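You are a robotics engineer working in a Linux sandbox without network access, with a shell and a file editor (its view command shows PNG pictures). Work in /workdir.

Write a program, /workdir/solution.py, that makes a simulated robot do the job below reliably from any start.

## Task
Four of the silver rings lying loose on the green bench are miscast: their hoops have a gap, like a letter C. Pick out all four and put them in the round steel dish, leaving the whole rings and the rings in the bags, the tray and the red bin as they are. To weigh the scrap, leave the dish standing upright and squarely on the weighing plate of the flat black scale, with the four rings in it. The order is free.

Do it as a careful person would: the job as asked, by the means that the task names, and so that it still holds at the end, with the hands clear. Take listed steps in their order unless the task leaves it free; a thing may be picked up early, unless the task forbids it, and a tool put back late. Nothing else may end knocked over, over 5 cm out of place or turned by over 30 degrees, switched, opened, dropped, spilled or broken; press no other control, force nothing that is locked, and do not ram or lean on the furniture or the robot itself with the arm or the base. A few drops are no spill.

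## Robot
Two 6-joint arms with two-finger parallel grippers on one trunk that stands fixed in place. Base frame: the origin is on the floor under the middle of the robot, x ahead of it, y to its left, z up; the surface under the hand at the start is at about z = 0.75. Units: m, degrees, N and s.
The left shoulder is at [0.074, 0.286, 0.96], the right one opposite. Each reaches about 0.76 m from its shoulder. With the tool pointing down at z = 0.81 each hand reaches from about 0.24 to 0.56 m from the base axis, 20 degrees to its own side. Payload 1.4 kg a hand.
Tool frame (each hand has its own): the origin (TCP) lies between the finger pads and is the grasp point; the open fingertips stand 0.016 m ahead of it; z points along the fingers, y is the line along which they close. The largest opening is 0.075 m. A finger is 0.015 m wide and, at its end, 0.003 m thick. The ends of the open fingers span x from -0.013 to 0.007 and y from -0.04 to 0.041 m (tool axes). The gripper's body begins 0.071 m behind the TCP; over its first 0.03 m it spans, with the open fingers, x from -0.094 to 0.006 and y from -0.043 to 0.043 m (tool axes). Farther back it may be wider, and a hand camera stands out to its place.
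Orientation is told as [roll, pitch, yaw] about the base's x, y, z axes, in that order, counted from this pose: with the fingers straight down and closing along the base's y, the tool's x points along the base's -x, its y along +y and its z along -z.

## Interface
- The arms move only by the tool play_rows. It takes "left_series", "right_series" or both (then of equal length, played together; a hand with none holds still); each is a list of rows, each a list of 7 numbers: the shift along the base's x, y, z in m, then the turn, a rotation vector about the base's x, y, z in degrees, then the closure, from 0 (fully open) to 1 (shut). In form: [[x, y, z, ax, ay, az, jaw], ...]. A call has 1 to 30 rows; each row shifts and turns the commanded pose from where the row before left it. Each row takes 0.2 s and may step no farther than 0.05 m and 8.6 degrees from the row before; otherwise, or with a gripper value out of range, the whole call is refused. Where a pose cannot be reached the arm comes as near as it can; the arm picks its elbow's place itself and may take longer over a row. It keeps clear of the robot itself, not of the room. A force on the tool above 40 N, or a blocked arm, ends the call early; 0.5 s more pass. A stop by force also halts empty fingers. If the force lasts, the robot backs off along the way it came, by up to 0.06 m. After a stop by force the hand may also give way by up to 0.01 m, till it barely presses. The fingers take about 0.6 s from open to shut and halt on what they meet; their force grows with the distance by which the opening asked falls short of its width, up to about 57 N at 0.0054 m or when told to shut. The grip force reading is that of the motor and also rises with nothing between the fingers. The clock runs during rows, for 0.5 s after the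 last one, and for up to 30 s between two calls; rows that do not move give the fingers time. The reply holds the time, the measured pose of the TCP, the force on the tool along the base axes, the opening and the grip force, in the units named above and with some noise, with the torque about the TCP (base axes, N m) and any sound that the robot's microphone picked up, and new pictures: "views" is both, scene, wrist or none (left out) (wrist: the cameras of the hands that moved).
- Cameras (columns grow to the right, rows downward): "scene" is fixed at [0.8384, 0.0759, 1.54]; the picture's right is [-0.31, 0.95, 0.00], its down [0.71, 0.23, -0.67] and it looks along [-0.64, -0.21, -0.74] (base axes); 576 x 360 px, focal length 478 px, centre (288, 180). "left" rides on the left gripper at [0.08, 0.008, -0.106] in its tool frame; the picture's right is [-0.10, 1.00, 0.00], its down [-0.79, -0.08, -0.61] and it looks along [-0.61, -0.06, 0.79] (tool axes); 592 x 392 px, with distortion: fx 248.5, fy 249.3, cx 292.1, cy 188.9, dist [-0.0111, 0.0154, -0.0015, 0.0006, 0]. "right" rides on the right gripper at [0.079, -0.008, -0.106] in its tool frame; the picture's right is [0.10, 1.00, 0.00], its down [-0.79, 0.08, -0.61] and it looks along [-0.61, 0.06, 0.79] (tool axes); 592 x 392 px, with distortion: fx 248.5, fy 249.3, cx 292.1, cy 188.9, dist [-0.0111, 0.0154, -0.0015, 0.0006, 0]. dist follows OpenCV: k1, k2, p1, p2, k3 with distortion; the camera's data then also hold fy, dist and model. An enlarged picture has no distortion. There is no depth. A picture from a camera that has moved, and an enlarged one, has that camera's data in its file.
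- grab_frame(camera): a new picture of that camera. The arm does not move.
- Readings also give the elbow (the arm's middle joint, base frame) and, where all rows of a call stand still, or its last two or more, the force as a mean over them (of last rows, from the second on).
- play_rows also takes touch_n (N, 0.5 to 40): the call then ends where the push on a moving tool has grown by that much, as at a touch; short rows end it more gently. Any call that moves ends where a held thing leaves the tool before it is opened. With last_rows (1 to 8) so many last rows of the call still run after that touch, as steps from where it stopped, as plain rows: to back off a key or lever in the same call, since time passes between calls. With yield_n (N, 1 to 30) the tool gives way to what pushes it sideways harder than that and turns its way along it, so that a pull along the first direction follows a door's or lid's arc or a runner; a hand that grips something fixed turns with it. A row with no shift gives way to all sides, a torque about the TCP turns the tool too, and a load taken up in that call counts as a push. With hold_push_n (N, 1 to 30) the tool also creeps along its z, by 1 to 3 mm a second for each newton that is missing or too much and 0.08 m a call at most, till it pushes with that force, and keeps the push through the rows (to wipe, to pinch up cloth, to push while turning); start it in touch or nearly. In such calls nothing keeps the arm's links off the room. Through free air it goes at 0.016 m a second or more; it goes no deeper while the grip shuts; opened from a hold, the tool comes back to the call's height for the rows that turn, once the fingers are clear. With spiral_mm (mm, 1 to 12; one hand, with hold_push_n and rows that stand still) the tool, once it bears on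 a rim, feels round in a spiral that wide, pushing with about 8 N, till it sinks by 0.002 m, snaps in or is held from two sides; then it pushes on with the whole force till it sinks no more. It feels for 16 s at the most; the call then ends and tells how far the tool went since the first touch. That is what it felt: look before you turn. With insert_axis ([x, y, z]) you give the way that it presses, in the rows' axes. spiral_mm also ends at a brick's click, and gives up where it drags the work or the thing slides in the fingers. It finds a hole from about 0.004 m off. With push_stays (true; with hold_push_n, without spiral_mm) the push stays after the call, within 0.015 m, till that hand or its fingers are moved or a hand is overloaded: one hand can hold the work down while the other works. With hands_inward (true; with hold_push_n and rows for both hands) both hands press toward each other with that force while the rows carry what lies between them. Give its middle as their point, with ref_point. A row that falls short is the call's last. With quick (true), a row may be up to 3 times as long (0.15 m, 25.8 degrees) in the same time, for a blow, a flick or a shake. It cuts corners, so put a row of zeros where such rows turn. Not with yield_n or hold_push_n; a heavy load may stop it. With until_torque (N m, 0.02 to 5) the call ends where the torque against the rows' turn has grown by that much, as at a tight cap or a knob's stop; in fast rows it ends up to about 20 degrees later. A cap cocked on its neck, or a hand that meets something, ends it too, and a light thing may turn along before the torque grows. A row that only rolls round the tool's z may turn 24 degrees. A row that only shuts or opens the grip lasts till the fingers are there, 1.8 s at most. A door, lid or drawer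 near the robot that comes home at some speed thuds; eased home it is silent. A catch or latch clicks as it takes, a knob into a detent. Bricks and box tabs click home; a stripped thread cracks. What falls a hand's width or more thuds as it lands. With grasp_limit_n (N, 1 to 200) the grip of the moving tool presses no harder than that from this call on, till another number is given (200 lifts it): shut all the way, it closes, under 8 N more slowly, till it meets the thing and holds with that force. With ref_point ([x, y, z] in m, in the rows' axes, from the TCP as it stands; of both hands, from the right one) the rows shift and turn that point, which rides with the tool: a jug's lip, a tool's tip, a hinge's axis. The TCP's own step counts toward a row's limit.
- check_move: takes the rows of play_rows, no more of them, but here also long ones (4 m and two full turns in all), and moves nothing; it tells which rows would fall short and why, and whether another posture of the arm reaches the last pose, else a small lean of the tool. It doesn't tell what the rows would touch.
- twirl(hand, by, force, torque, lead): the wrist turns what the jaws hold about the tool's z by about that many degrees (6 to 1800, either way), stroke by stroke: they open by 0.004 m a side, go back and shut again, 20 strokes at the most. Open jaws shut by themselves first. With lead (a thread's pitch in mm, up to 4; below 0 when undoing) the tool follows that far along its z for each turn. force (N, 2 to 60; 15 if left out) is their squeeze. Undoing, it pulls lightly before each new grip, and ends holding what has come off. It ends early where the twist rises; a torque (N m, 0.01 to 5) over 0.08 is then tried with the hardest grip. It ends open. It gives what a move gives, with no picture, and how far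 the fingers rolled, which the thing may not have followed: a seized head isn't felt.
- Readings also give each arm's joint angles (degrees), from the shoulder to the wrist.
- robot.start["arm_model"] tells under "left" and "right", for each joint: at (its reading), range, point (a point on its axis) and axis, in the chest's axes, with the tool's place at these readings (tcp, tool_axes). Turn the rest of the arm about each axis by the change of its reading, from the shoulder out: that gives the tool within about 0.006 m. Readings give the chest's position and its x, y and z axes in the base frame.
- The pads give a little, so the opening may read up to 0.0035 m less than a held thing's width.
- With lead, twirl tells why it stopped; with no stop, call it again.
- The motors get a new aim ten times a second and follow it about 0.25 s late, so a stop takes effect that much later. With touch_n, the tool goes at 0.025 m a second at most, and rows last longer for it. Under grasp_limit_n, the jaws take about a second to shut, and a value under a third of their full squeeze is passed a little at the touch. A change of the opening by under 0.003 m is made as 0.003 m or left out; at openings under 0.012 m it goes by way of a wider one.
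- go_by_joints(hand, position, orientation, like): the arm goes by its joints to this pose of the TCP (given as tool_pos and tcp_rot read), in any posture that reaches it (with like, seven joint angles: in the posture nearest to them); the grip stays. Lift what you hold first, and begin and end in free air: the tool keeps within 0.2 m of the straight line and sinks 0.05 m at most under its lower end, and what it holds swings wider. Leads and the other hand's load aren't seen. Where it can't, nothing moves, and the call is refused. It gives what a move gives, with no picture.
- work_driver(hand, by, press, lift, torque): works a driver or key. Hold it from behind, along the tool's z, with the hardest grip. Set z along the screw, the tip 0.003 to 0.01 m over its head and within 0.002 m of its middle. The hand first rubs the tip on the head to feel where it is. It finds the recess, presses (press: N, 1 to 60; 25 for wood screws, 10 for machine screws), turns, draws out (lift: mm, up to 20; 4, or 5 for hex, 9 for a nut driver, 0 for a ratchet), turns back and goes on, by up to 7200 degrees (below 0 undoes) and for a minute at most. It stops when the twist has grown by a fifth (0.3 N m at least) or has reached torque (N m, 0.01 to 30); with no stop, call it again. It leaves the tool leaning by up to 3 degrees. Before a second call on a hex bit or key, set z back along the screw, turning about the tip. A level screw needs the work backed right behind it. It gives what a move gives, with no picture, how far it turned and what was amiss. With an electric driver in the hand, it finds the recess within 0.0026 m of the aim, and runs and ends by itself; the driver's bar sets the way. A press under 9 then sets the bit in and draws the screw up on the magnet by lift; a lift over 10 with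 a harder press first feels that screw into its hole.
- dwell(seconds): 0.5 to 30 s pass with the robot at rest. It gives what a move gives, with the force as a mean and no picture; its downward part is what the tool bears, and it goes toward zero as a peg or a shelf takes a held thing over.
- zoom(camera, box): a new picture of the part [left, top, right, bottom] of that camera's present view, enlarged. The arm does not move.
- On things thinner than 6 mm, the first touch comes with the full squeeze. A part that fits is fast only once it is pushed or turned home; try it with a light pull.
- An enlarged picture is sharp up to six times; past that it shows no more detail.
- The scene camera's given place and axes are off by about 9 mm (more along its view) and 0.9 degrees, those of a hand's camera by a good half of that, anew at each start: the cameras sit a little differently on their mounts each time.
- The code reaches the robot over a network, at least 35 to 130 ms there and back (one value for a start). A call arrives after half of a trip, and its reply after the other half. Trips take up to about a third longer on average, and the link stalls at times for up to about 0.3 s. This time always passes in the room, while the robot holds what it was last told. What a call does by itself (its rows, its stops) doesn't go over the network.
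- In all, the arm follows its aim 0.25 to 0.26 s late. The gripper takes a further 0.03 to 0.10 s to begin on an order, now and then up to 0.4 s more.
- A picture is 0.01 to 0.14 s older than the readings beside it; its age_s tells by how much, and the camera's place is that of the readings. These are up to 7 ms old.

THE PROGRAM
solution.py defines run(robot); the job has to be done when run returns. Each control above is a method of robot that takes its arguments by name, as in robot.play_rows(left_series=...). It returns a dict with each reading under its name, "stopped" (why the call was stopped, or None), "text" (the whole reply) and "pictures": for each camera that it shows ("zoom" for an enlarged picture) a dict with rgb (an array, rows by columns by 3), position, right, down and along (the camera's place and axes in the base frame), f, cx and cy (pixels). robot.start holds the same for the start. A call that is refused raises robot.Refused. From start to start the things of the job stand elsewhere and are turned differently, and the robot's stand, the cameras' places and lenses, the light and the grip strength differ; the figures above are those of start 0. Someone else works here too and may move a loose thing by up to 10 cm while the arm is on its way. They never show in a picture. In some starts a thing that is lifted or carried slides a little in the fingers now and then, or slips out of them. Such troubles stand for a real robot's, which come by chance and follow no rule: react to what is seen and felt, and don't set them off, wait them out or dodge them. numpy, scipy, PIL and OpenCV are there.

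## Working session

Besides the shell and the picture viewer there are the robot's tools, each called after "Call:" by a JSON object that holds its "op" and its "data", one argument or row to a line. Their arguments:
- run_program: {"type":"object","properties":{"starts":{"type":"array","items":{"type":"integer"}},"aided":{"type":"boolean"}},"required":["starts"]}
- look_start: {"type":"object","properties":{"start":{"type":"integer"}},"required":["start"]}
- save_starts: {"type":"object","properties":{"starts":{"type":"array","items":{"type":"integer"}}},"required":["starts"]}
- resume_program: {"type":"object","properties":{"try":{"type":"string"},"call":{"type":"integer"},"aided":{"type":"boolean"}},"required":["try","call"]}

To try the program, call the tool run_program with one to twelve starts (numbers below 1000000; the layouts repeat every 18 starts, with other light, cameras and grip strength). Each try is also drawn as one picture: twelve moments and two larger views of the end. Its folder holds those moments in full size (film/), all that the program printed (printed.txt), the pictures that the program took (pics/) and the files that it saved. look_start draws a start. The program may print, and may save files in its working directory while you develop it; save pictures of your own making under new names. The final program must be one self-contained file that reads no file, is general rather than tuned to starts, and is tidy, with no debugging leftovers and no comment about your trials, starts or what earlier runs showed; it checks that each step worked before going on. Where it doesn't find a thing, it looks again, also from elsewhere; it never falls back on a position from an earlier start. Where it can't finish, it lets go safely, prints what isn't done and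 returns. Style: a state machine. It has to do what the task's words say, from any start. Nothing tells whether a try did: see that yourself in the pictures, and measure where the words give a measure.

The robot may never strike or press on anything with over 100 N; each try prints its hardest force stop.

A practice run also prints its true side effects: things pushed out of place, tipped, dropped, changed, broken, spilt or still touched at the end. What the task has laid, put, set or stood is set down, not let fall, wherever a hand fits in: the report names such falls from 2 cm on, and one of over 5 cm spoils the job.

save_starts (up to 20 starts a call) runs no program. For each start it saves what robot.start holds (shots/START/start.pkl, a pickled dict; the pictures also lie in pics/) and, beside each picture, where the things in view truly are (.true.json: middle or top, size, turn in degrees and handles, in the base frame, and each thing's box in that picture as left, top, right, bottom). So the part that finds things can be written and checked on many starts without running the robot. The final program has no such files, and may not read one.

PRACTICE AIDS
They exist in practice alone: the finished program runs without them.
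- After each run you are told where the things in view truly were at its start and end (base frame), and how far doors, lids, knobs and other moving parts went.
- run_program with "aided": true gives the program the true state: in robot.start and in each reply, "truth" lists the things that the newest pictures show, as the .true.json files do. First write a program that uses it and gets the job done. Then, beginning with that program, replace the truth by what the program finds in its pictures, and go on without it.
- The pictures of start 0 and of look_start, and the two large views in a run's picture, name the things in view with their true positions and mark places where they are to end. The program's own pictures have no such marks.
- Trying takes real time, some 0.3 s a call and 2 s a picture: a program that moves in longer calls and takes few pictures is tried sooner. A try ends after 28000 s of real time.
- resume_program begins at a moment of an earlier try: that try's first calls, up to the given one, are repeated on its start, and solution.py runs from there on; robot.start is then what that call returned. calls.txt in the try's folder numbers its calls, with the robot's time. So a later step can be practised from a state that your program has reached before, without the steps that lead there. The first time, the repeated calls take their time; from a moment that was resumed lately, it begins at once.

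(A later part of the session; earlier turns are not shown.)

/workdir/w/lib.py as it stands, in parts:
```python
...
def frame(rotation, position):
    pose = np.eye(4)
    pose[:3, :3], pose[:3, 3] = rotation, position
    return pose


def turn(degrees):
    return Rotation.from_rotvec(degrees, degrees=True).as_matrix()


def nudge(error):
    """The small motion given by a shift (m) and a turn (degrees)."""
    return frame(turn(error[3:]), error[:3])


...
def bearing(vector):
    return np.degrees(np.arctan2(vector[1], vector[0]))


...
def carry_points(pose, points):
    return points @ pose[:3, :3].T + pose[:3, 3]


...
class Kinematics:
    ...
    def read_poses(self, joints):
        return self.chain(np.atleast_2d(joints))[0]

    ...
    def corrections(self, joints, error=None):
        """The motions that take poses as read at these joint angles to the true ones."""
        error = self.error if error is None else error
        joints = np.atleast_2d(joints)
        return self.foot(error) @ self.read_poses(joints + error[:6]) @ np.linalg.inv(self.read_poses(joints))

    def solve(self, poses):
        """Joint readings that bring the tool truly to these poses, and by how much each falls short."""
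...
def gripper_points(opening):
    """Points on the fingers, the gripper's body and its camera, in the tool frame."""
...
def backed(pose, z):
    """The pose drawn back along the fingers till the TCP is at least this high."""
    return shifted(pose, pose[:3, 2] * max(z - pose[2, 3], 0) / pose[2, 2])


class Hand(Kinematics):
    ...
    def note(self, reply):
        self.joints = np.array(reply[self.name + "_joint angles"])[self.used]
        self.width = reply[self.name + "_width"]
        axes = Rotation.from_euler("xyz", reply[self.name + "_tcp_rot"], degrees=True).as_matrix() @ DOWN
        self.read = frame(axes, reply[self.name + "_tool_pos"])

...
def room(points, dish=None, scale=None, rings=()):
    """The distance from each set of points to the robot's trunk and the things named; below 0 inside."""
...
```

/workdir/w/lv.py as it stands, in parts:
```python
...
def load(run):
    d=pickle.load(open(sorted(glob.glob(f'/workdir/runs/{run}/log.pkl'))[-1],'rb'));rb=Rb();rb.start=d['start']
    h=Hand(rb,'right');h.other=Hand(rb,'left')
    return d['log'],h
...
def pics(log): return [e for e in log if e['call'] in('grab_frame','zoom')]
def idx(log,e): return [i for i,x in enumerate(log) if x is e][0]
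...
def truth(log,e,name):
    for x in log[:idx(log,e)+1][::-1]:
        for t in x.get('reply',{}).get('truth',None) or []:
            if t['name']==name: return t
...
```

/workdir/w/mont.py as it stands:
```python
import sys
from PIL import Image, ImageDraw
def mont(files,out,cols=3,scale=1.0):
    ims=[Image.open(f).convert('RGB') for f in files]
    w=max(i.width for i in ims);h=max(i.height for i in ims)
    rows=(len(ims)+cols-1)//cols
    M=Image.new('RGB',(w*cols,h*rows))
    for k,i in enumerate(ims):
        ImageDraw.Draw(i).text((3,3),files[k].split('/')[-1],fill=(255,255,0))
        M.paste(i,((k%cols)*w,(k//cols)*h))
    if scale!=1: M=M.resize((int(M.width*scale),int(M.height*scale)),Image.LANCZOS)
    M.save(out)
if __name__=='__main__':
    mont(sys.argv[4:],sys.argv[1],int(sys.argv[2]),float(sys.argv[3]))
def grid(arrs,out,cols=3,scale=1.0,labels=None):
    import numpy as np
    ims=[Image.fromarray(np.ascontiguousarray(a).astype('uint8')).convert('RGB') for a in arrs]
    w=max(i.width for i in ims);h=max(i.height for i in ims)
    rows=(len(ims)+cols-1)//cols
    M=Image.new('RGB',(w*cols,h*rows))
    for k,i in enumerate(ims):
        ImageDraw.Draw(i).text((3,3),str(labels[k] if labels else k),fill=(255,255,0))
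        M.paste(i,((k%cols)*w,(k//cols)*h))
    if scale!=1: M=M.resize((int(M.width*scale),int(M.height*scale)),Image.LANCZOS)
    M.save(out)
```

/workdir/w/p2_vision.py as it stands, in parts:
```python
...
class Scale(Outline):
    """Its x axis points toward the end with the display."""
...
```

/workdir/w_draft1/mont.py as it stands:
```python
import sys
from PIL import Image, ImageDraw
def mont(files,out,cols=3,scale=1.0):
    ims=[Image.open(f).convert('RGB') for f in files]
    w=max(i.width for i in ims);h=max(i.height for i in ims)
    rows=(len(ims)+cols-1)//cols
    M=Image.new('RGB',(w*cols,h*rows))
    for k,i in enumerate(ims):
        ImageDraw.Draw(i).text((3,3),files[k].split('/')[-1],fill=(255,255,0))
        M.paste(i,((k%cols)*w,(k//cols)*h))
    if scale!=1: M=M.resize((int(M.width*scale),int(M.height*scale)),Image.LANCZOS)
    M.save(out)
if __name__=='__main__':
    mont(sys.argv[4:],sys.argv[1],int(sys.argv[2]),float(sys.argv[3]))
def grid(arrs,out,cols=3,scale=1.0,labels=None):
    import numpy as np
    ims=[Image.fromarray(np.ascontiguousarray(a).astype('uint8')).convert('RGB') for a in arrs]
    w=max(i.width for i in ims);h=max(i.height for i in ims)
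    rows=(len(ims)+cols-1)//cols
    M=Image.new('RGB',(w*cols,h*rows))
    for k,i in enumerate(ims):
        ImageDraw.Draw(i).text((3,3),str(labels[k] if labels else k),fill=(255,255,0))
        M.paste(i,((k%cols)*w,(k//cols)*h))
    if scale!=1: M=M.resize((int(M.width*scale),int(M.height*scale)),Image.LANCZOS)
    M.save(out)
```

```bash
cd /workdir/w; sed -n 14,60p ../runs/008_start23/notes.txt | cut -c1-200; echo; sed -n 12,30p ../runs/009_start41/notes.txt | cut -c1-200; cat lay.py | head -30; python3 lay.py | cut -c1-200
```

```text
64 146s inspect [ 419.8 -213.5] y301 r9.3 f0.42 [44 92  4] True
67 153s approach [ 419.2 -214.5] y301 r9.2 f0.47 [45 95  0] True
72 164s pinch w 19.1 lean 0 rel 10
74 169s carry w 19.1 dish [509.7 -51.1 792. ] 0.61
78 177s lay 
78 177s inspect [ 419.2 -214.5] y301 r9.2 f0.47 [45 95  0] True
81 180s inspect [633.3  81.8] y287 r11.7 f0.30 [37 36 97] False
81 180s inspect [633.3  81.8] y287 r11.7 f0.30 [37 36 97] False
81 180s inspect [633.3  81.8] y287 r11.7 f0.30 [37 36 97] False
84 183s count dish [512.2 -53.8 792. ] 0.47 scores [86 86 77 30]
99 224s survey dish [509.8 -53.6] 0.84 scale [477.2 133. ] 0.1 0.93 spots [[384, -243], [634, 78], [558, 270], [659, 288]] mount [ 0.3 -1.4  9.5]
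102 233s inspect [ 384.2 -247.1] y210 r8.5 f0.37 [45 77 99] False
102 233s inspect [ 384.2 -247.1] y210 r8.5 f0.37 [45 77 99] False
106 242s inspect [633.9  80.1] y307 r11.2 f0.31 [37 12 94] False
106 242s inspect [633.9  80.1] y307 r11.2 f0.31 [37 12 94] False
106 242s inspect [633.9  80.1] y307 r11.2 f0.31 [37 12 94] False
106 242s inspect [633.9  80.1] y307 r11.2 f0.31 [37 12 94] False
109 246s count dish [511.5 -54.2 792. ] 0.76 scores [84 81 80 35]
125 290s survey dish [509.5 -53.8] 0.81 scale [477.7 137. ] -0.2 0.65 spots [[170, 116], [385, -243], [633, 77], [661, 287]] mount [ 0.9 -1.3  8.6]
129 304s inspect [175.2 115.1] y342 r8.3 f0.23 [ 43  62 130] False
132 310s inspect [ 389.  -250.6] y60 r8.9 f0.34 [ 44  72 105] False
135 316s inspect [633.5  79.3] y307 r11.2 f0.31 [37 11 95] False
135 316s inspect [633.5  79.3] y307 r11.2 f0.31 [37 11 95] False
135 316s inspect [633.5  79.3] y307 r11.2 f0.31 [37 11 95] False
138 320s count dish [511.5 -54.7 792. ] 0.76 scores [85 81 80 30]
145 survey RAISED a pose is out of reach
145 338s change_hands 
147 344s map_bench 
162 387s survey dish [503.6 -49.6] 0.72 scale [466.7 136.6] 0.5 1.00 spots [[165, 118], [378, -241], [650, 291]] mount [ 1.6 -3.4 -6.2]
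165 396s inspect [162.7 116.2] y342 r8.3 f0.32 [47 96 82] True
168 402s approach [162.8 117.2] y340 r8.1 f0.32 [ 44  96 103] False
177 420s pinch w 17.6 lean 25 rel 23
180 428s carry w 17.6 dish [506.1 -50.2 792. ] 0.58
184 436s lay 
187 438s count dish [506.5 -50.5 792. ] 0.40 scores [86 85 85 82 16]
189 443s size_up off [  57.  -187.7  -18. ] dish 0.40 scale 0.54
200 460s grip_dish w 2.7 dish [502.2 -51.4 792. ] 0.66
206 474s shift_dish 
210 483s set_down 
213 487s count dish [445.3 135.9 810. ] 0.36 scores [93 86 82 74 39]
215 490s size_up off [-4.1 -1.2  0. ] dish 0.40 scale 0.47
217 499s finish 

59 137s lay 
62 140s inspect [294.7  45.8] y73 r10.9 f0.43 [45 96 -1] True
66 150s approach [296.7  44.8] y73 r10.8 f0.40 [50 92 -1] True
73 163s pinch w 21.8 lean 0 rel -0
75 170s carry w 21.8 dish [513.5 -56.3 792. ] 0.62
79 lay RAISED a pose is out of reach
79 change_hands RAISED a pose is out of reach
79 change_hands RAISED a pose is out of reach
79 change_hands RAISED a pose is out of reach
79 change_hands RAISED a pose is out of reach
79 change_hands RAISED a pose is out of reach
79 change_hands RAISED a pose is out of reach
79 change_hands RAISED a pose is out of reach
79 change_hands RAISED a pose is out of reach
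79 change_hands RAISED a pose is out of reach
79 change_hands RAISED a pose is out of reach
79 change_hands RAISED a pose is out of reach
79 change_hands RAISED a pose is out of reach
79 change_hands RAISED a pose is out of reach
import re
cur=None;rows={}
for l in open('truths.txt'):
    if l.startswith('---'): cur=int(l.split()[1]);rows[cur]={'C':[],'o':[]};continue
    m=re.match(r"\s*\('([^']+)', \(([^)]+)\)\) (.*)",l)
    n=m.group(1);p=[round(float(v)*1000) for v in m.group(2).split(',')]
    if n.startswith('misc'): rows[cur]['C'].append(tuple(p[:2]))
    elif n=='bench scale pan': rows[cur]['pan']=p[:2]
    elif 'dish' in n: rows[cur]['dish']=p[:2]
    elif 'ring' in n and p[2]<756: rows[cur]['o'].append(tuple(p[:2]))
for k,v in rows.items(): print(k,'pan',v.get('pan'),'dish',v.get('dish'),'C',v['C'],'other',sorted(v['o'])[:2])
0 pan [412, 80] dish [458, -232] C [(192, -124), (194, 93), (306, -158), (328, -62)] other [(340, -299), (506, -461)]
1 pan [512, 130] dish [576, -117] C [(230, 73), (355, 91), (388, -102), (411, -54)] other [(440, -249)]
2 pan [462, 130] dish [528, -175] C [(263, 124), (365, -176), (379, 1), (410, -89)] other [(390, -249), (556, -411)]
3 pan [412, 130] dish [469, -205] C [(198, 6), (216, -44), (286, 108), (316, -164)] other [(340, -249), (586, 76)]
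4 pan [412, 80] dish [465, -114] C [(205, 139), (254, -217), (307, -104), (321, -37)] other [(340, -299)]
5 pan [462, 130] dish [513, -57] C [(176, 114), (274, -52), (298, 45), (422, -219)] other [(390, -249), (558, -453)]
6 pan [412, 130] dish [459, -175] C [(266, 23), (268, 94), (271, -180), (309, -54)] other [(340, -249), (518, -383)]
7 pan [512, 180] dish [558, -14] C [(235, 74), (440, 66), (446, -125), (450, -58)] other [(440, -199)]
8 pan [462, 130] dish [528, -98] C [(249, 30), (287, -107), (306, -29), (383, -15)] other [(390, -249)]
9 pan [462, 180] dish [526, -148] C [(244, -16), (284, -10), (288, 72), (336, -56)] other [(390, -199), (556, -361)]
10 pan [462, 180] dish [492, -65] C [(304, -38), (306, -94), (308, 9), (356, -115)] other [(390, -199)]
11 pan [462, 130] dish [482, -179] C [(246, 25), (280, -47), (326, -57), (390, -38)] other [(390, -249), (556, -411)]
12 pan [462, 80] dish [532, -147] C [(239, -97), (307, -205), (367, -75), (398, -159)] other [(390, -299), (556, -461)]
13 pan [412, 130] dish [503, -63] C [(221, -30), (225, -78), (277, 27), (359, -75)] other [(340, -249), (518, -383)]
14 pan [512, 130] dish [592, -81] C [(301, 32), (377, -27), (389, -120), (401, 17)] other [(440, -249)]
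15 pan [512, 130] dish [528, -163] C [(288, -62), (301, -100), (373, 103), (394, -152)] other [(440, -249)]
16 pan [462, 180] dish [530, -63] C [(208, 51), (319, -39), (325, 96), (389, -16)] other [(390, -199)]
17 pan [462, 130] dish [526, -166] C [(235, -110), (301, 7), (323, -75), (383, -83)] other [(390, -249), (556, -411)]
```

```bash
cd /workdir/w; python3 - <<'E'
from lv import *
log,h=load('008_start23')
print([(e['n'],e['state'],e['call'],e['kw']['camera']) for e in pics(log) if e['n']<170 and (e['n']<22 or 84<e['n'])])
E
python3 lv.py 008_start23 '[128,129,164,165,167,168]' 3
```

```text
[(3, 'map_bench', 'grab_frame', 'scene'), (5, 'survey', 'grab_frame', 'right'), (7, 'survey', 'grab_frame', 'right'), (9, 'survey', 'grab_frame', 'right'), (11, 'survey', 'grab_frame', 'right'), (13, 'survey', 'grab_frame', 'right'), (16, 'survey', 'grab_frame', 'right'), (18, 'survey', 'grab_frame', 'scene'), (20, 'inspect', 'grab_frame', 'right'), (21, 'inspect', 'zoom', 'right'), (86, 'survey', 'grab_frame', 'right'), (88, 'survey', 'grab_frame', 'right'), (90, 'survey', 'grab_frame', 'right'), (92, 'survey', 'grab_frame', 'right'), (94, 'survey', 'grab_frame', 'right'), (97, 'survey', 'grab_frame', 'right'), (99, 'survey', 'grab_frame', 'scene'), (101, 'inspect', 'grab_frame', 'right'), (102, 'inspect', 'zoom', 'right'), (105, 'inspect', 'grab_frame', 'right'), (106, 'inspect', 'zoom', 'right'), (108, 'count', 'grab_frame', 'right'), (109, 'count', 'zoom', 'right'), (112, 'survey', 'grab_frame', 'right'), (114, 'survey', 'grab_frame', 'right'), (116, 'survey', 'grab_frame', 'right'), (118, 'survey', 'grab_frame', 'right'), (120, 'survey', 'grab_frame', 'right'), (123, 'survey', 'grab_frame', 'right'), (125, 'survey', 'grab_frame', 'scene'), (128, 'inspect', 'grab_frame', 'right'),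 (129, 'inspect', 'zoom', 'right'), (131, 'inspect', 'grab_frame', 'right'), (132, 'inspect', 'zoom', 'right'), (134, 'inspect', 'grab_frame', 'right'), (135, 'inspect', 'zoom', 'right'), (137, 'count', 'grab_frame', 'right'), (138, 'count', 'zoom', 'right'), (141, 'survey', 'grab_frame', 'right'), (143, 'survey', 'grab_frame', 'right'), (145, 'survey', 'grab_frame', 'right'), (149, 'survey', 'grab_frame', 'left'), (151, 'survey', 'grab_frame', 'left'), (153, 'survey', 'grab_frame', 'left'), (155, 'survey', 'grab_frame', 'left'), (157, 'survey', 'grab_frame', 'left'), (160, 'survey', 'grab_frame', 'left'), (162, 'survey', 'grab_frame', 'scene'), (164, 'inspect', 'grab_frame', 'left'), (165, 'inspect', 'zoom', 'left'), (167, 'approach', 'grab_frame', 'left'), (168, 'approach', 'zoom', 'left')]
```

View /workdir/w/a.png

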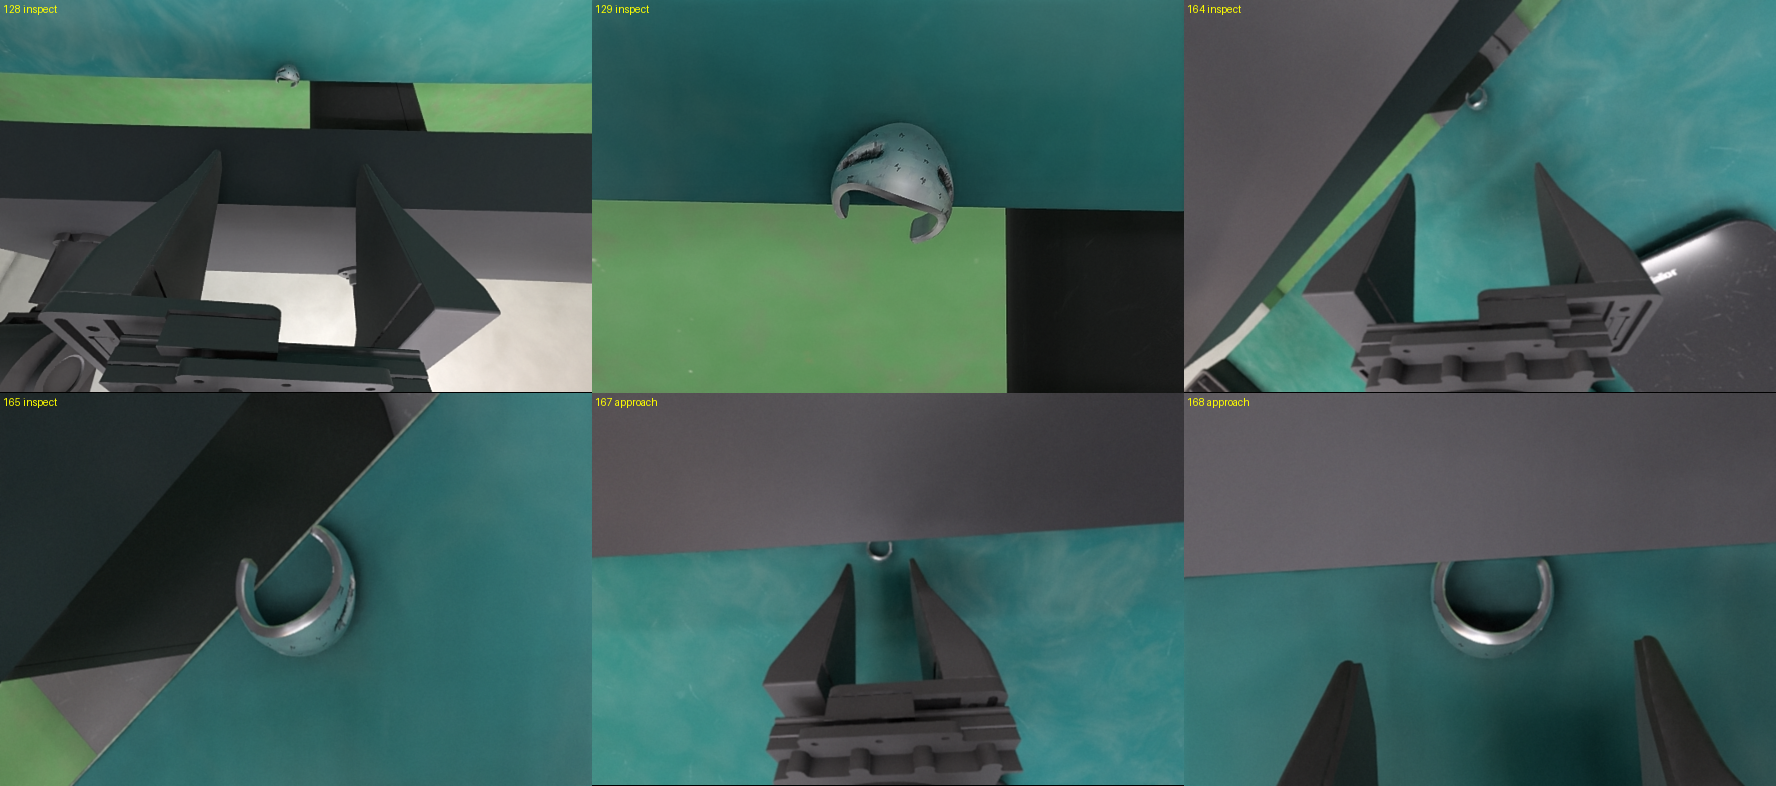

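```bash
cd /workdir/w; cat ../runs/009_start21/notes.txt | uniq | cut -c1-170; head -12 ../runs/009_start41/notes.txt | cut -c1-200
```

```text
3 8s map_bench 
18 46s survey dish [ 480.8 -191.8] 1.00 scale [439.9 144.2] 0.2 0.99 spots [[208, 19], [227, -32], [286, 122], [328, -148], [454, 233], [521, 276], [352, -236], [597, 88]
21 56s inspect [210.   14.3] y108 r8.3 f0.45 [48 95  5] True
   ! 22 approach None ["right hand out of reach, approached as far as the arm can: row 20 (row 20: the arm would meet the robot's body; short by 0.011 m and 0.0 degrees)"
25 65s approach [213.1  13.6] y102 r7.2 f0.23 [ 49  76 102] False
31 78s pinch w 17.9 lean 9 rel 26
33 84s carry w 17.9 dish [ 484.  -200.8  792. ] 0.59
37 92s lay 
40 96s inspect [228.2 -39.6] y92 r9.3 f0.46 [46 96  4] True
   ! 41 approach None ["right hand out of reach, approached as far as the arm can: row 25 (row 25: the arm would meet the robot's body; short by 0.02 m and 0.0 degrees)"]
44 106s approach [229.8 -39.4] y92 r9.3 f0.43 [49 92 -2] True
51 121s pinch w 19.6 lean 0 rel -0
53 127s carry w 19.6 dish [ 483.6 -198.   792. ] 0.66
59 137s lay 
63 144s inspect [298.3 116.6] y275 r10.8 f0.41 [47 97 -1] True
66 150s approach [298.9 116.6] y276 r10.9 f0.41 [48 96 -3] True
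74 pinch RAISED the ring is not in the fingers
79 173s recover 
95 213s survey dish [ 483.2 -199.7] 1.00 scale [442.7 137.3] 0.4 0.99 spots [[314, 118], [328, -157], [353, -238], [456, 229], [507, 60], [552, 66], [598, 81], [618, 106]
99 226s inspect [317.7 116.9] y207 r10.9 f0.38 [ 49  97 101] False
103 235s inspect [ 329.1 -160.5] y126 r9.4 f0.40 [47 94  5] True
106 243s approach [ 329.8 -158.6] y126 r9.3 f0.41 [48 93  0] True
112 257s pinch w 19.0 lean 0 rel -0
114 261s carry w 19.0 dish [ 483.4 -199.5  792. ] 0.57
118 269s lay 
121 274s inspect [ 351.9 -245.9] y277 r8.5 f0.37 [ 44  76 102] False
124 281s inspect [444.9 226.8] y88 r-0.7 f0.20 [ 49  51 109] False
128 294s inspect [502.4  61.8] y270 r7.8 f0.18 [48  7 95] False
131 298s inspect [547.3  65.8] y320 r6.6 f0.12 [ 42  90 108] False
134 301s inspect [602.5  82.5] y305 r11.5 f0.31 [ 39  17 101] False
137 305s inspect [615.9 107.7] y291 r10.7 f0.33 [39 53 99] False
140 309s inspect [ 649.7 -141.4] y84 r11.1 f0.33 [ 38  77 105] False
143 313s count dish [ 484.  -199.7  792. ] 0.88 scores [83 75 73 45]
159 356s survey dish [ 483.4 -201. ] 1.00 scale [442.9 136. ] 0.2 0.99 spots [[318, 112], [353, -245], [598, 79], [618, 103]] mount [-1.4 -3.7 -7.1]
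163 370s inspect [318.6 116.5] y206 r10.8 f0.37 [ 49  97 102] False
167 379s inspect [ 354.1 -246.9] y13 r8.4 f0.36 [45 76 98] False
170 387s inspect [600.6  82.6] y304 r11.4 f0.31 [40 17 99] False
173 391s inspect [615.8 106.5] y291 r10.7 f0.33 [ 38  50 100] False
176 397s count dish [ 483.8 -200.7  792. ] 0.86 scores [83 76 75 48]
192 440s survey dish [ 483.5 -200.8] 0.97 scale [442.6 135.5] 0.3 0.98 spots [[318, 112], [351, -242], [518, 59], [596, 79]] mount [-1.2 -3.5 -7.5]
196 453s inspect [319.  115.3] y207 r10.9 f0.38 [ 49  97 105] False
199 459s inspect [ 354.7 -247.7] y62 r8.9 f0.35 [ 48  73 101] False
202 465s inspect [513.5  58. ] y270 r2.7 f0.16 [ 47  93 104] False
205 469s inspect [602.3  79.4] y305 r11.4 f0.31 [ 39  23 101] False
208 473s inspect [615.3 105.9] y293 r10.6 f0.32 [ 40  45 100] False
211 478s count dish [ 483.7 -201.   792. ] 0.84 scores [84 75 75 38]
225 516s survey dish [ 483.1 -201. ] 1.00 scale [442.7 135.4] 0.1 1.00 spots [[318, 111], [354, -246], [528, 266]] mount [-1.  -3.  -8.1]
228 526s inspect [318.  114.9] y207 r10.9 f0.40 [49 95  0] True
232 541s approach [320.4 114.7] y203 r10.6 f0.37 [ 48  90 107] False
242 559s pinch w 22.4 lean 9 rel -26
244 566s carry w 22.4 dish [ 484.7 -201.1  792. ] 0.61
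249 575s lay 
252 577s count dish [ 483.6 -199.2  792. ] 0.84 scores [83 82 74 72 47]
254 582s size_up off [  58.1 -334.4  -18. ] dish 0.84 scale 0.64
262 599s grip_dish w 2.4 dish [ 484.5 -200.8  792. ] 0.60
269 614s shift_dish 
273 623s set_down 
276 625s count dish [421.8 139.5 810. ] 0.86 scores [86 84 80 80 39]
278 629s size_up off [-3.4  3.7  0. ] dish 0.79 scale 0.50
280 638s finish 
3 8s map_bench 
18 45s survey dish [512.6 -50.1] 0.98 scale [477.9 137.2] -0.0 1.00 spots [[271, -45], [295, 54], [170, 122], [388, -245], [421, -216], [637, 80], [653, 107]] mount [-0.  -4.7  8.5]
21 56s inspect [169.2 117. ] y340 r8.3 f0.42 [45 96  4] True
24 62s approach [172.4 118.1] y340 r8.2 f0.36 [ 42  96 102] False
31 77s pinch w 17.2 lean 25 rel 20
33 83s carry w 17.2 dish [514.5 -55.6 792. ] 0.59
40 97s lay 
43 100s inspect [271.1 -47.9] y309 r9.3 f0.44 [39 94  2] True
46 107s approach [271.4 -47.7] y309 r9.2 f0.47 [45 88  0] True
52 121s pinch w 19.1 lean 0 rel -0
55 129s carry w 19.1 dish [514.2 -56.1 792. ] 0.64
59 137s lay 
```

```bash
cd /workdir/w; python3 lv.py 009_start21 '[25,99,163,196,228,232]' 3
```

```text
(no output)
```

View /workdir/w/a.png

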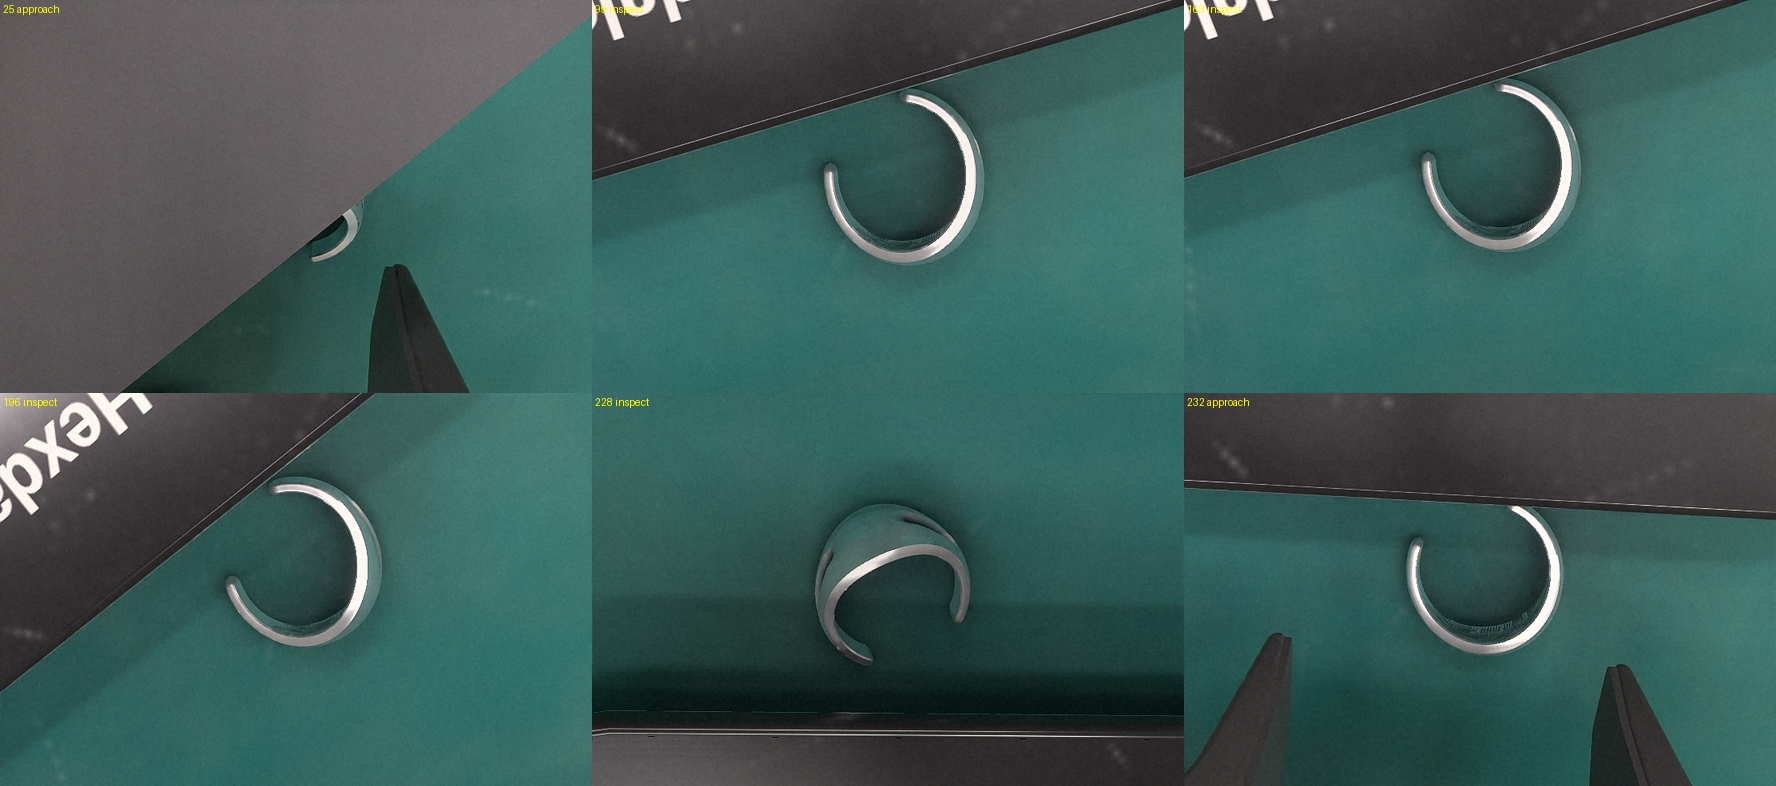

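```bash
cd /workdir/w; grep -h "^   !" ../runs/00[789]*/notes.txt | cut -c1-220; cat > t25.py <<'E'
from lv import *
run,n=sys.argv[1],int(sys.argv[2])
log,h=load(run);M=[e for e in log if e['call']=='play_rows']
i=[k for k,e in enumerate(M) if e['n']==n][0];e=M[i];h.error=e['error']
print(e['reply']['text'][:420])
p=h.read_poses(M[i-1]['command'])[0]
for k,r in enumerate(e['kw']['right_series']):
    p=frame(turn(r[3:6])@p[:3,:3],p[:3,3]+r[:3])
    if k>12:
        g=carry_points(p,gripper_points(.075*(1-r[6])));j=g[:,0].argmin()
        print(k+1,p[:3,3]*1e3,'z',p[:3,2].round(2)*100,'x',p[:3,0].round(2)*100,'minx',g[j]*1e3,'room %.1f'%(room(g)*1e3))
E
python3 t25.py 009_start21 22;python3 t25.py 009_start21 41
```

```text
   ! 22 approach None ["right hand out of reach, approached as far as the arm can: row 20 (row 20: the arm would meet the robot's body; short by 0.011 m and 0.0 degrees)"]
   ! 41 approach None ["right hand out of reach, approached as far as the arm can: row 25 (row 25: the arm would meet the robot's body; short by 0.02 m and 0.0 degrees)"]
   ! 41 approach None ["right hand out of reach, approached as far as the arm can: row 22 (row 22: the arm would meet the robot's body; short by 0.01 m and 0.0 degrees)"]
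clock: 63.2
left_tool_pos: [0.2395, 0.3602, 0.9905]
left_tcp_rot: [0.5, -0.2, 0.2]
left_ft_force: [1.1, 0.1, 1.2]
left_torque: [0.04, 0.03, -0.01]
left_width: 0.075
left_grip_force: 0.1
left_joint angles: [-14.8, -9.1, 0.0, 110.5, 78.3, 90.4, -14.6]
left_elbow: [0.0391, 0.294, 1.2209]
right_tool_pos: [0.208, -0.0138, 0.818]
right_tcp_rot: [-2.6, 6.3, -48.8]
right_ft_force: [-0.1, 0.6, 2.2]
right_torque: [-0.01, 0.01,
14 [211.4 -11.1 847.8] z [-11.   5. -99.] x [-71.  69.  11.] minx [139.9  35.7 950.7] room 28.4
15 [210.  -13.  847.3] z [-10.   6. -99.] x [-68.  72.  11.] minx [140.4  36.9 950. ] room 26.2
16 [209.1 -14.3 847. ] z [-10.   6. -99.] x [-66.  74.  11.] minx [140.8  37.5 949.7] room 24.9
17 [208.8 -14.7 846.9] z [-10.   6. -99.] x [-65.  75.  11.] minx [140.9  37.7 949.6] room 24.5
18 [207.6 -16.8 840.6] z [-11.   4. -99.] x [-65.  75.  11.] minx [140.8  37.3 943. ] room 22.2
19 [206.5 -15.1 828.3] z [-11.   4. -99.] x [-65.  75.  11.] minx [139.7  39.1 930.7] room 18.0
20 [203.3 -12.9 803.7] z [-11.   4. -99.] x [-65.  75.  10.] minx [136.4  41.3 906. ] room 8.7
21 [201.2 -12.5 791.3] z [-11.   4. -99.] x [-65.  75.  10.] minx [134.3  41.7 893.7] room 5.9
22 [201.2 -12.5 791.3] z [-11.   4. -99.] x [-65.  75.  10.] minx [134.3  41.7 893.7] room 5.9
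23 [201.2 -12.5 791.3] z [-11.   4. -99.] x [-65.  75.  10.] minx [134.3  41.7 893.7] room 5.9
clock: 104.6
left_tool_pos: [0.2392, 0.3601, 0.9904]
left_tcp_rot: [0.4, -0.2, 0.2]
left_ft_force: [0.9, 0.3, -1.2]
left_torque: [0.04, 0.05, 0.05]
left_width: 0.075
left_grip_force: 0.1
left_joint angles: [-14.8, -9.2, 0.0, 110.6, 78.3, 90.4, -14.6]
left_elbow: [0.0391, 0.294, 1.2209]
right_tool_pos: [0.2253, -0.0558, 0.8306]
right_tcp_rot: [0.1, 3.4, 95.9]
right_ft_force: [1.4, 0.6, 1.6]
right_torque: [0.0, 0.07, -
14 [232.3 -59.1 855.6] z [  -6.   -8. -100.] x [-39. -92.  10.] minx [ 182.8 -131.3  956.8] room 45.0
15 [231.2 -59.1 855.3] z [  -5.   -7. -100.] x [-28. -95.   8.] minx [185.9 -47.1 915.8] room 43.5
16 [230.3 -58.8 855.1] z [  -3.   -7. -100.] x [-19. -98.   8.] minx [183.7 -51.9 915.4] room 42.5
17 [229.6 -58.2 854.8] z [  -2.   -7. -100.] x [-10. -99.   7.] minx [182.3 -55.9 914.9] room 41.7
18 [229.  -57.6 854.6] z [  -1.   -6. -100.] x [  -2. -100.    6.] minx [181.4 -59.1 914.5] room 40.9
19 [228.6 -56.9 854.5] z [  -1.   -6. -100.] x [   4. -100.    6.] minx [177.2  38.7 908.1] room 38.4
20 [228.3 -56.3 854.4] z [  -0.   -6. -100.] x [   8. -100.    6.] minx [172.5  36.8 908. ] room 36.6
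21 [228.1 -55.9 854.3] z [   0.   -6. -100.] x [ 11. -99.   6.] minx [169.7  36.2 920. ] room 35.5
22 [228.  -55.8 854.3] z [   0.   -6. -100.] x [ 12. -99.   6.] minx [168.8  35.8 920. ] room 35.1
23 [226.3 -57.7 848.5] z [  -1.   -7. -100.] x [ 11. -99.   7.] minx [168.6  34.7 901.3] room 30.9
24 [226.4 -57.2 835.9] z [  -1.   -7. -100.] x [ 11. -99.   7.] minx [168.8  35.2 888.6] room 25.3
25 [226.  -57.6 810.6] z [  -1.   -7. -100.] x [ 11. -99.   7.] minx [168.3  34.9 863.3] room 10.4
26 [225.4 -58.4 798. ] z [  -1.   -7. -100.] x [ 11. -99.   7.] minx [167.7  34.  850.7] room 5.7
27 [225.4 -58.4 798. ] z [  -1.   -7. -100.] x [ 11. -99.   7.] minx [167.7  34.  850.7] room 5.7
28 [225.4 -58.4 798. ] z [  -1.   -7. -100.] x [ 11. -99.   7.] minx [167.7  34.  850.7] room 5.7
```

```bash
cd /workdir/w; python3 - <<'E'
from lv import *
log,h=load('009_start41');M=[e for e in log if e['call']=='play_rows']
e=M[-1];h.error=e['error'];h.note(e['reply']);p=h.pose;print(p[:3,3]*1e3,p[:3,2]*100,h.joints,h.low,h.high)
for z in (.79,.8,.815,.83,.845):
    g=backed(p,z);q,s=h.solve(g);t=h.corrections(q)[0]@h.read_poses(q)[0]
    print(z,q[0],s*1e3,(t[:3,3]-g[:3,3])*1e3)
E
```

```text
[499.9 -80.3 784.1] [   0.2    0.  -100. ] [ 30.8  68.   43.6  68.1  89.7 -58.1] [-145.  -85.   36.  -85.    5. -115.] [170. 115. 172.  85. 175. 115.]
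0.79 [ 30.8  67.5  43.   69.   89.7 -58. ] [0.] [-0. -0.  0.]
0.8 [ 30.8  67.   41.7  70.9  89.7 -58.1] [0.] [ 0. -0.  0.]
0.815 [ 30.8  66.6  39.2  73.8  89.7 -58.1] [0.] [ 0. -0. -0.]
0.83 [ 30.8  66.5  36.   77.1  89.7 -58.1] [0.2] [-0.1 -0.  -0.1]
0.845 [ 30.7  66.5  36.   80.6  89.7 -58.1] [23.4] [-12.6  -7.7 -13.4]
```

```bash
cd /workdir/w; cat > t26.py <<'E'
from lv import *
for run in sys.argv[1:]:
    log,h=load(run)
    S=[e for e in log if e['call']=='state']
    for i,s in enumerate(S):
        if s['state']=='set_down':
            nx=[x for x in S[i:] if x['state']=='size_up']
            if not nx: continue
            n=nx[0];pan=carry_points(nudge(s['scale']),Scale.PAN)[:2];pan2=carry_points(nudge(n['scale']),Scale.PAN)[:2]
            u=pan-s['target'][:2,3];u/=np.linalg.norm(u);w=np.array([-u[1],u[0]])
            m=(n['dish'][:2]-pan2)*1e3
            d=truth(log,n,'steel dish') or [t for x in log[:idx(log,n)][::-1] for t in x.get('reply',{}).get('truth',None) or [] if 'dish' in t['name']][:1]
            p=truth(log,n,'bench scale pan')
            if d and p:
                d=d[0] if isinstance(d,list) else d
                t=(np.array(d['centre'][:2])-np.array(p.get('centre',p.get('top')))[:2])*1e3
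            else: t=np.full(2,np.nan)
            print(run,'dir %.0f'%bearing(u),'seen',np.array([m@u,m@w]),'true',np.array([t@u,t@w]),'scale moved',(pan2-pan)*1e3, p and p.get('size'))
E
python3 t26.py 008_start18 008_start22 008_start23 008_start25 009_start21 009_start27 009_start31 009_start33 009_start34
```

```text
008_start18 dir 51 seen [-1.1  2.7] true [-5.3  3.4] scale moved [ 1.2 -1.4] [0.146, 0.14]
008_start22 dir 44 seen [ 0.8 -4.9] true [ 0.8 -2.1] scale moved [0.7 0.9] [0.146, 0.14]
008_start23 dir -19 seen [-3.5 -2.4] true [-4.4 -2.6] scale moved [-0.7 -2. ] [0.146, 0.14]
008_start25 dir 61 seen [1.9 2. ] true [-1.9  3.5] scale moved [ 2.4 -1.9] [0.146, 0.14]
009_start21 dir 54 seen [1. 5.] true [-0.2  3.6] scale moved [ 1.8 -1.5] [0.146, 0.14]
009_start27 dir 46 seen [-0.6  4.1] true [-3.4  5. ] scale moved [-0.3 -0.3] [0.146, 0.14]
009_start31 dir 47 seen [-5.5 -3. ] true [-5.7 -2.7] scale moved [-1.2  1.1] [0.146, 0.14]
009_start31 dir 47 seen [-3.1 -2.3] true [-3.6 -2. ] scale moved [-0.7  0.2] [0.146, 0.14]
009_start33 dir 40 seen [-0.6  0.3] true [-2.8 -0.2] scale moved [ 2.5 -3.1] [0.146, 0.14]
009_start34 dir 54 seen [0.3 0.6] true [-2.2 -0.4] scale moved [ 0.8 -1.5] [0.146, 0.14]
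```

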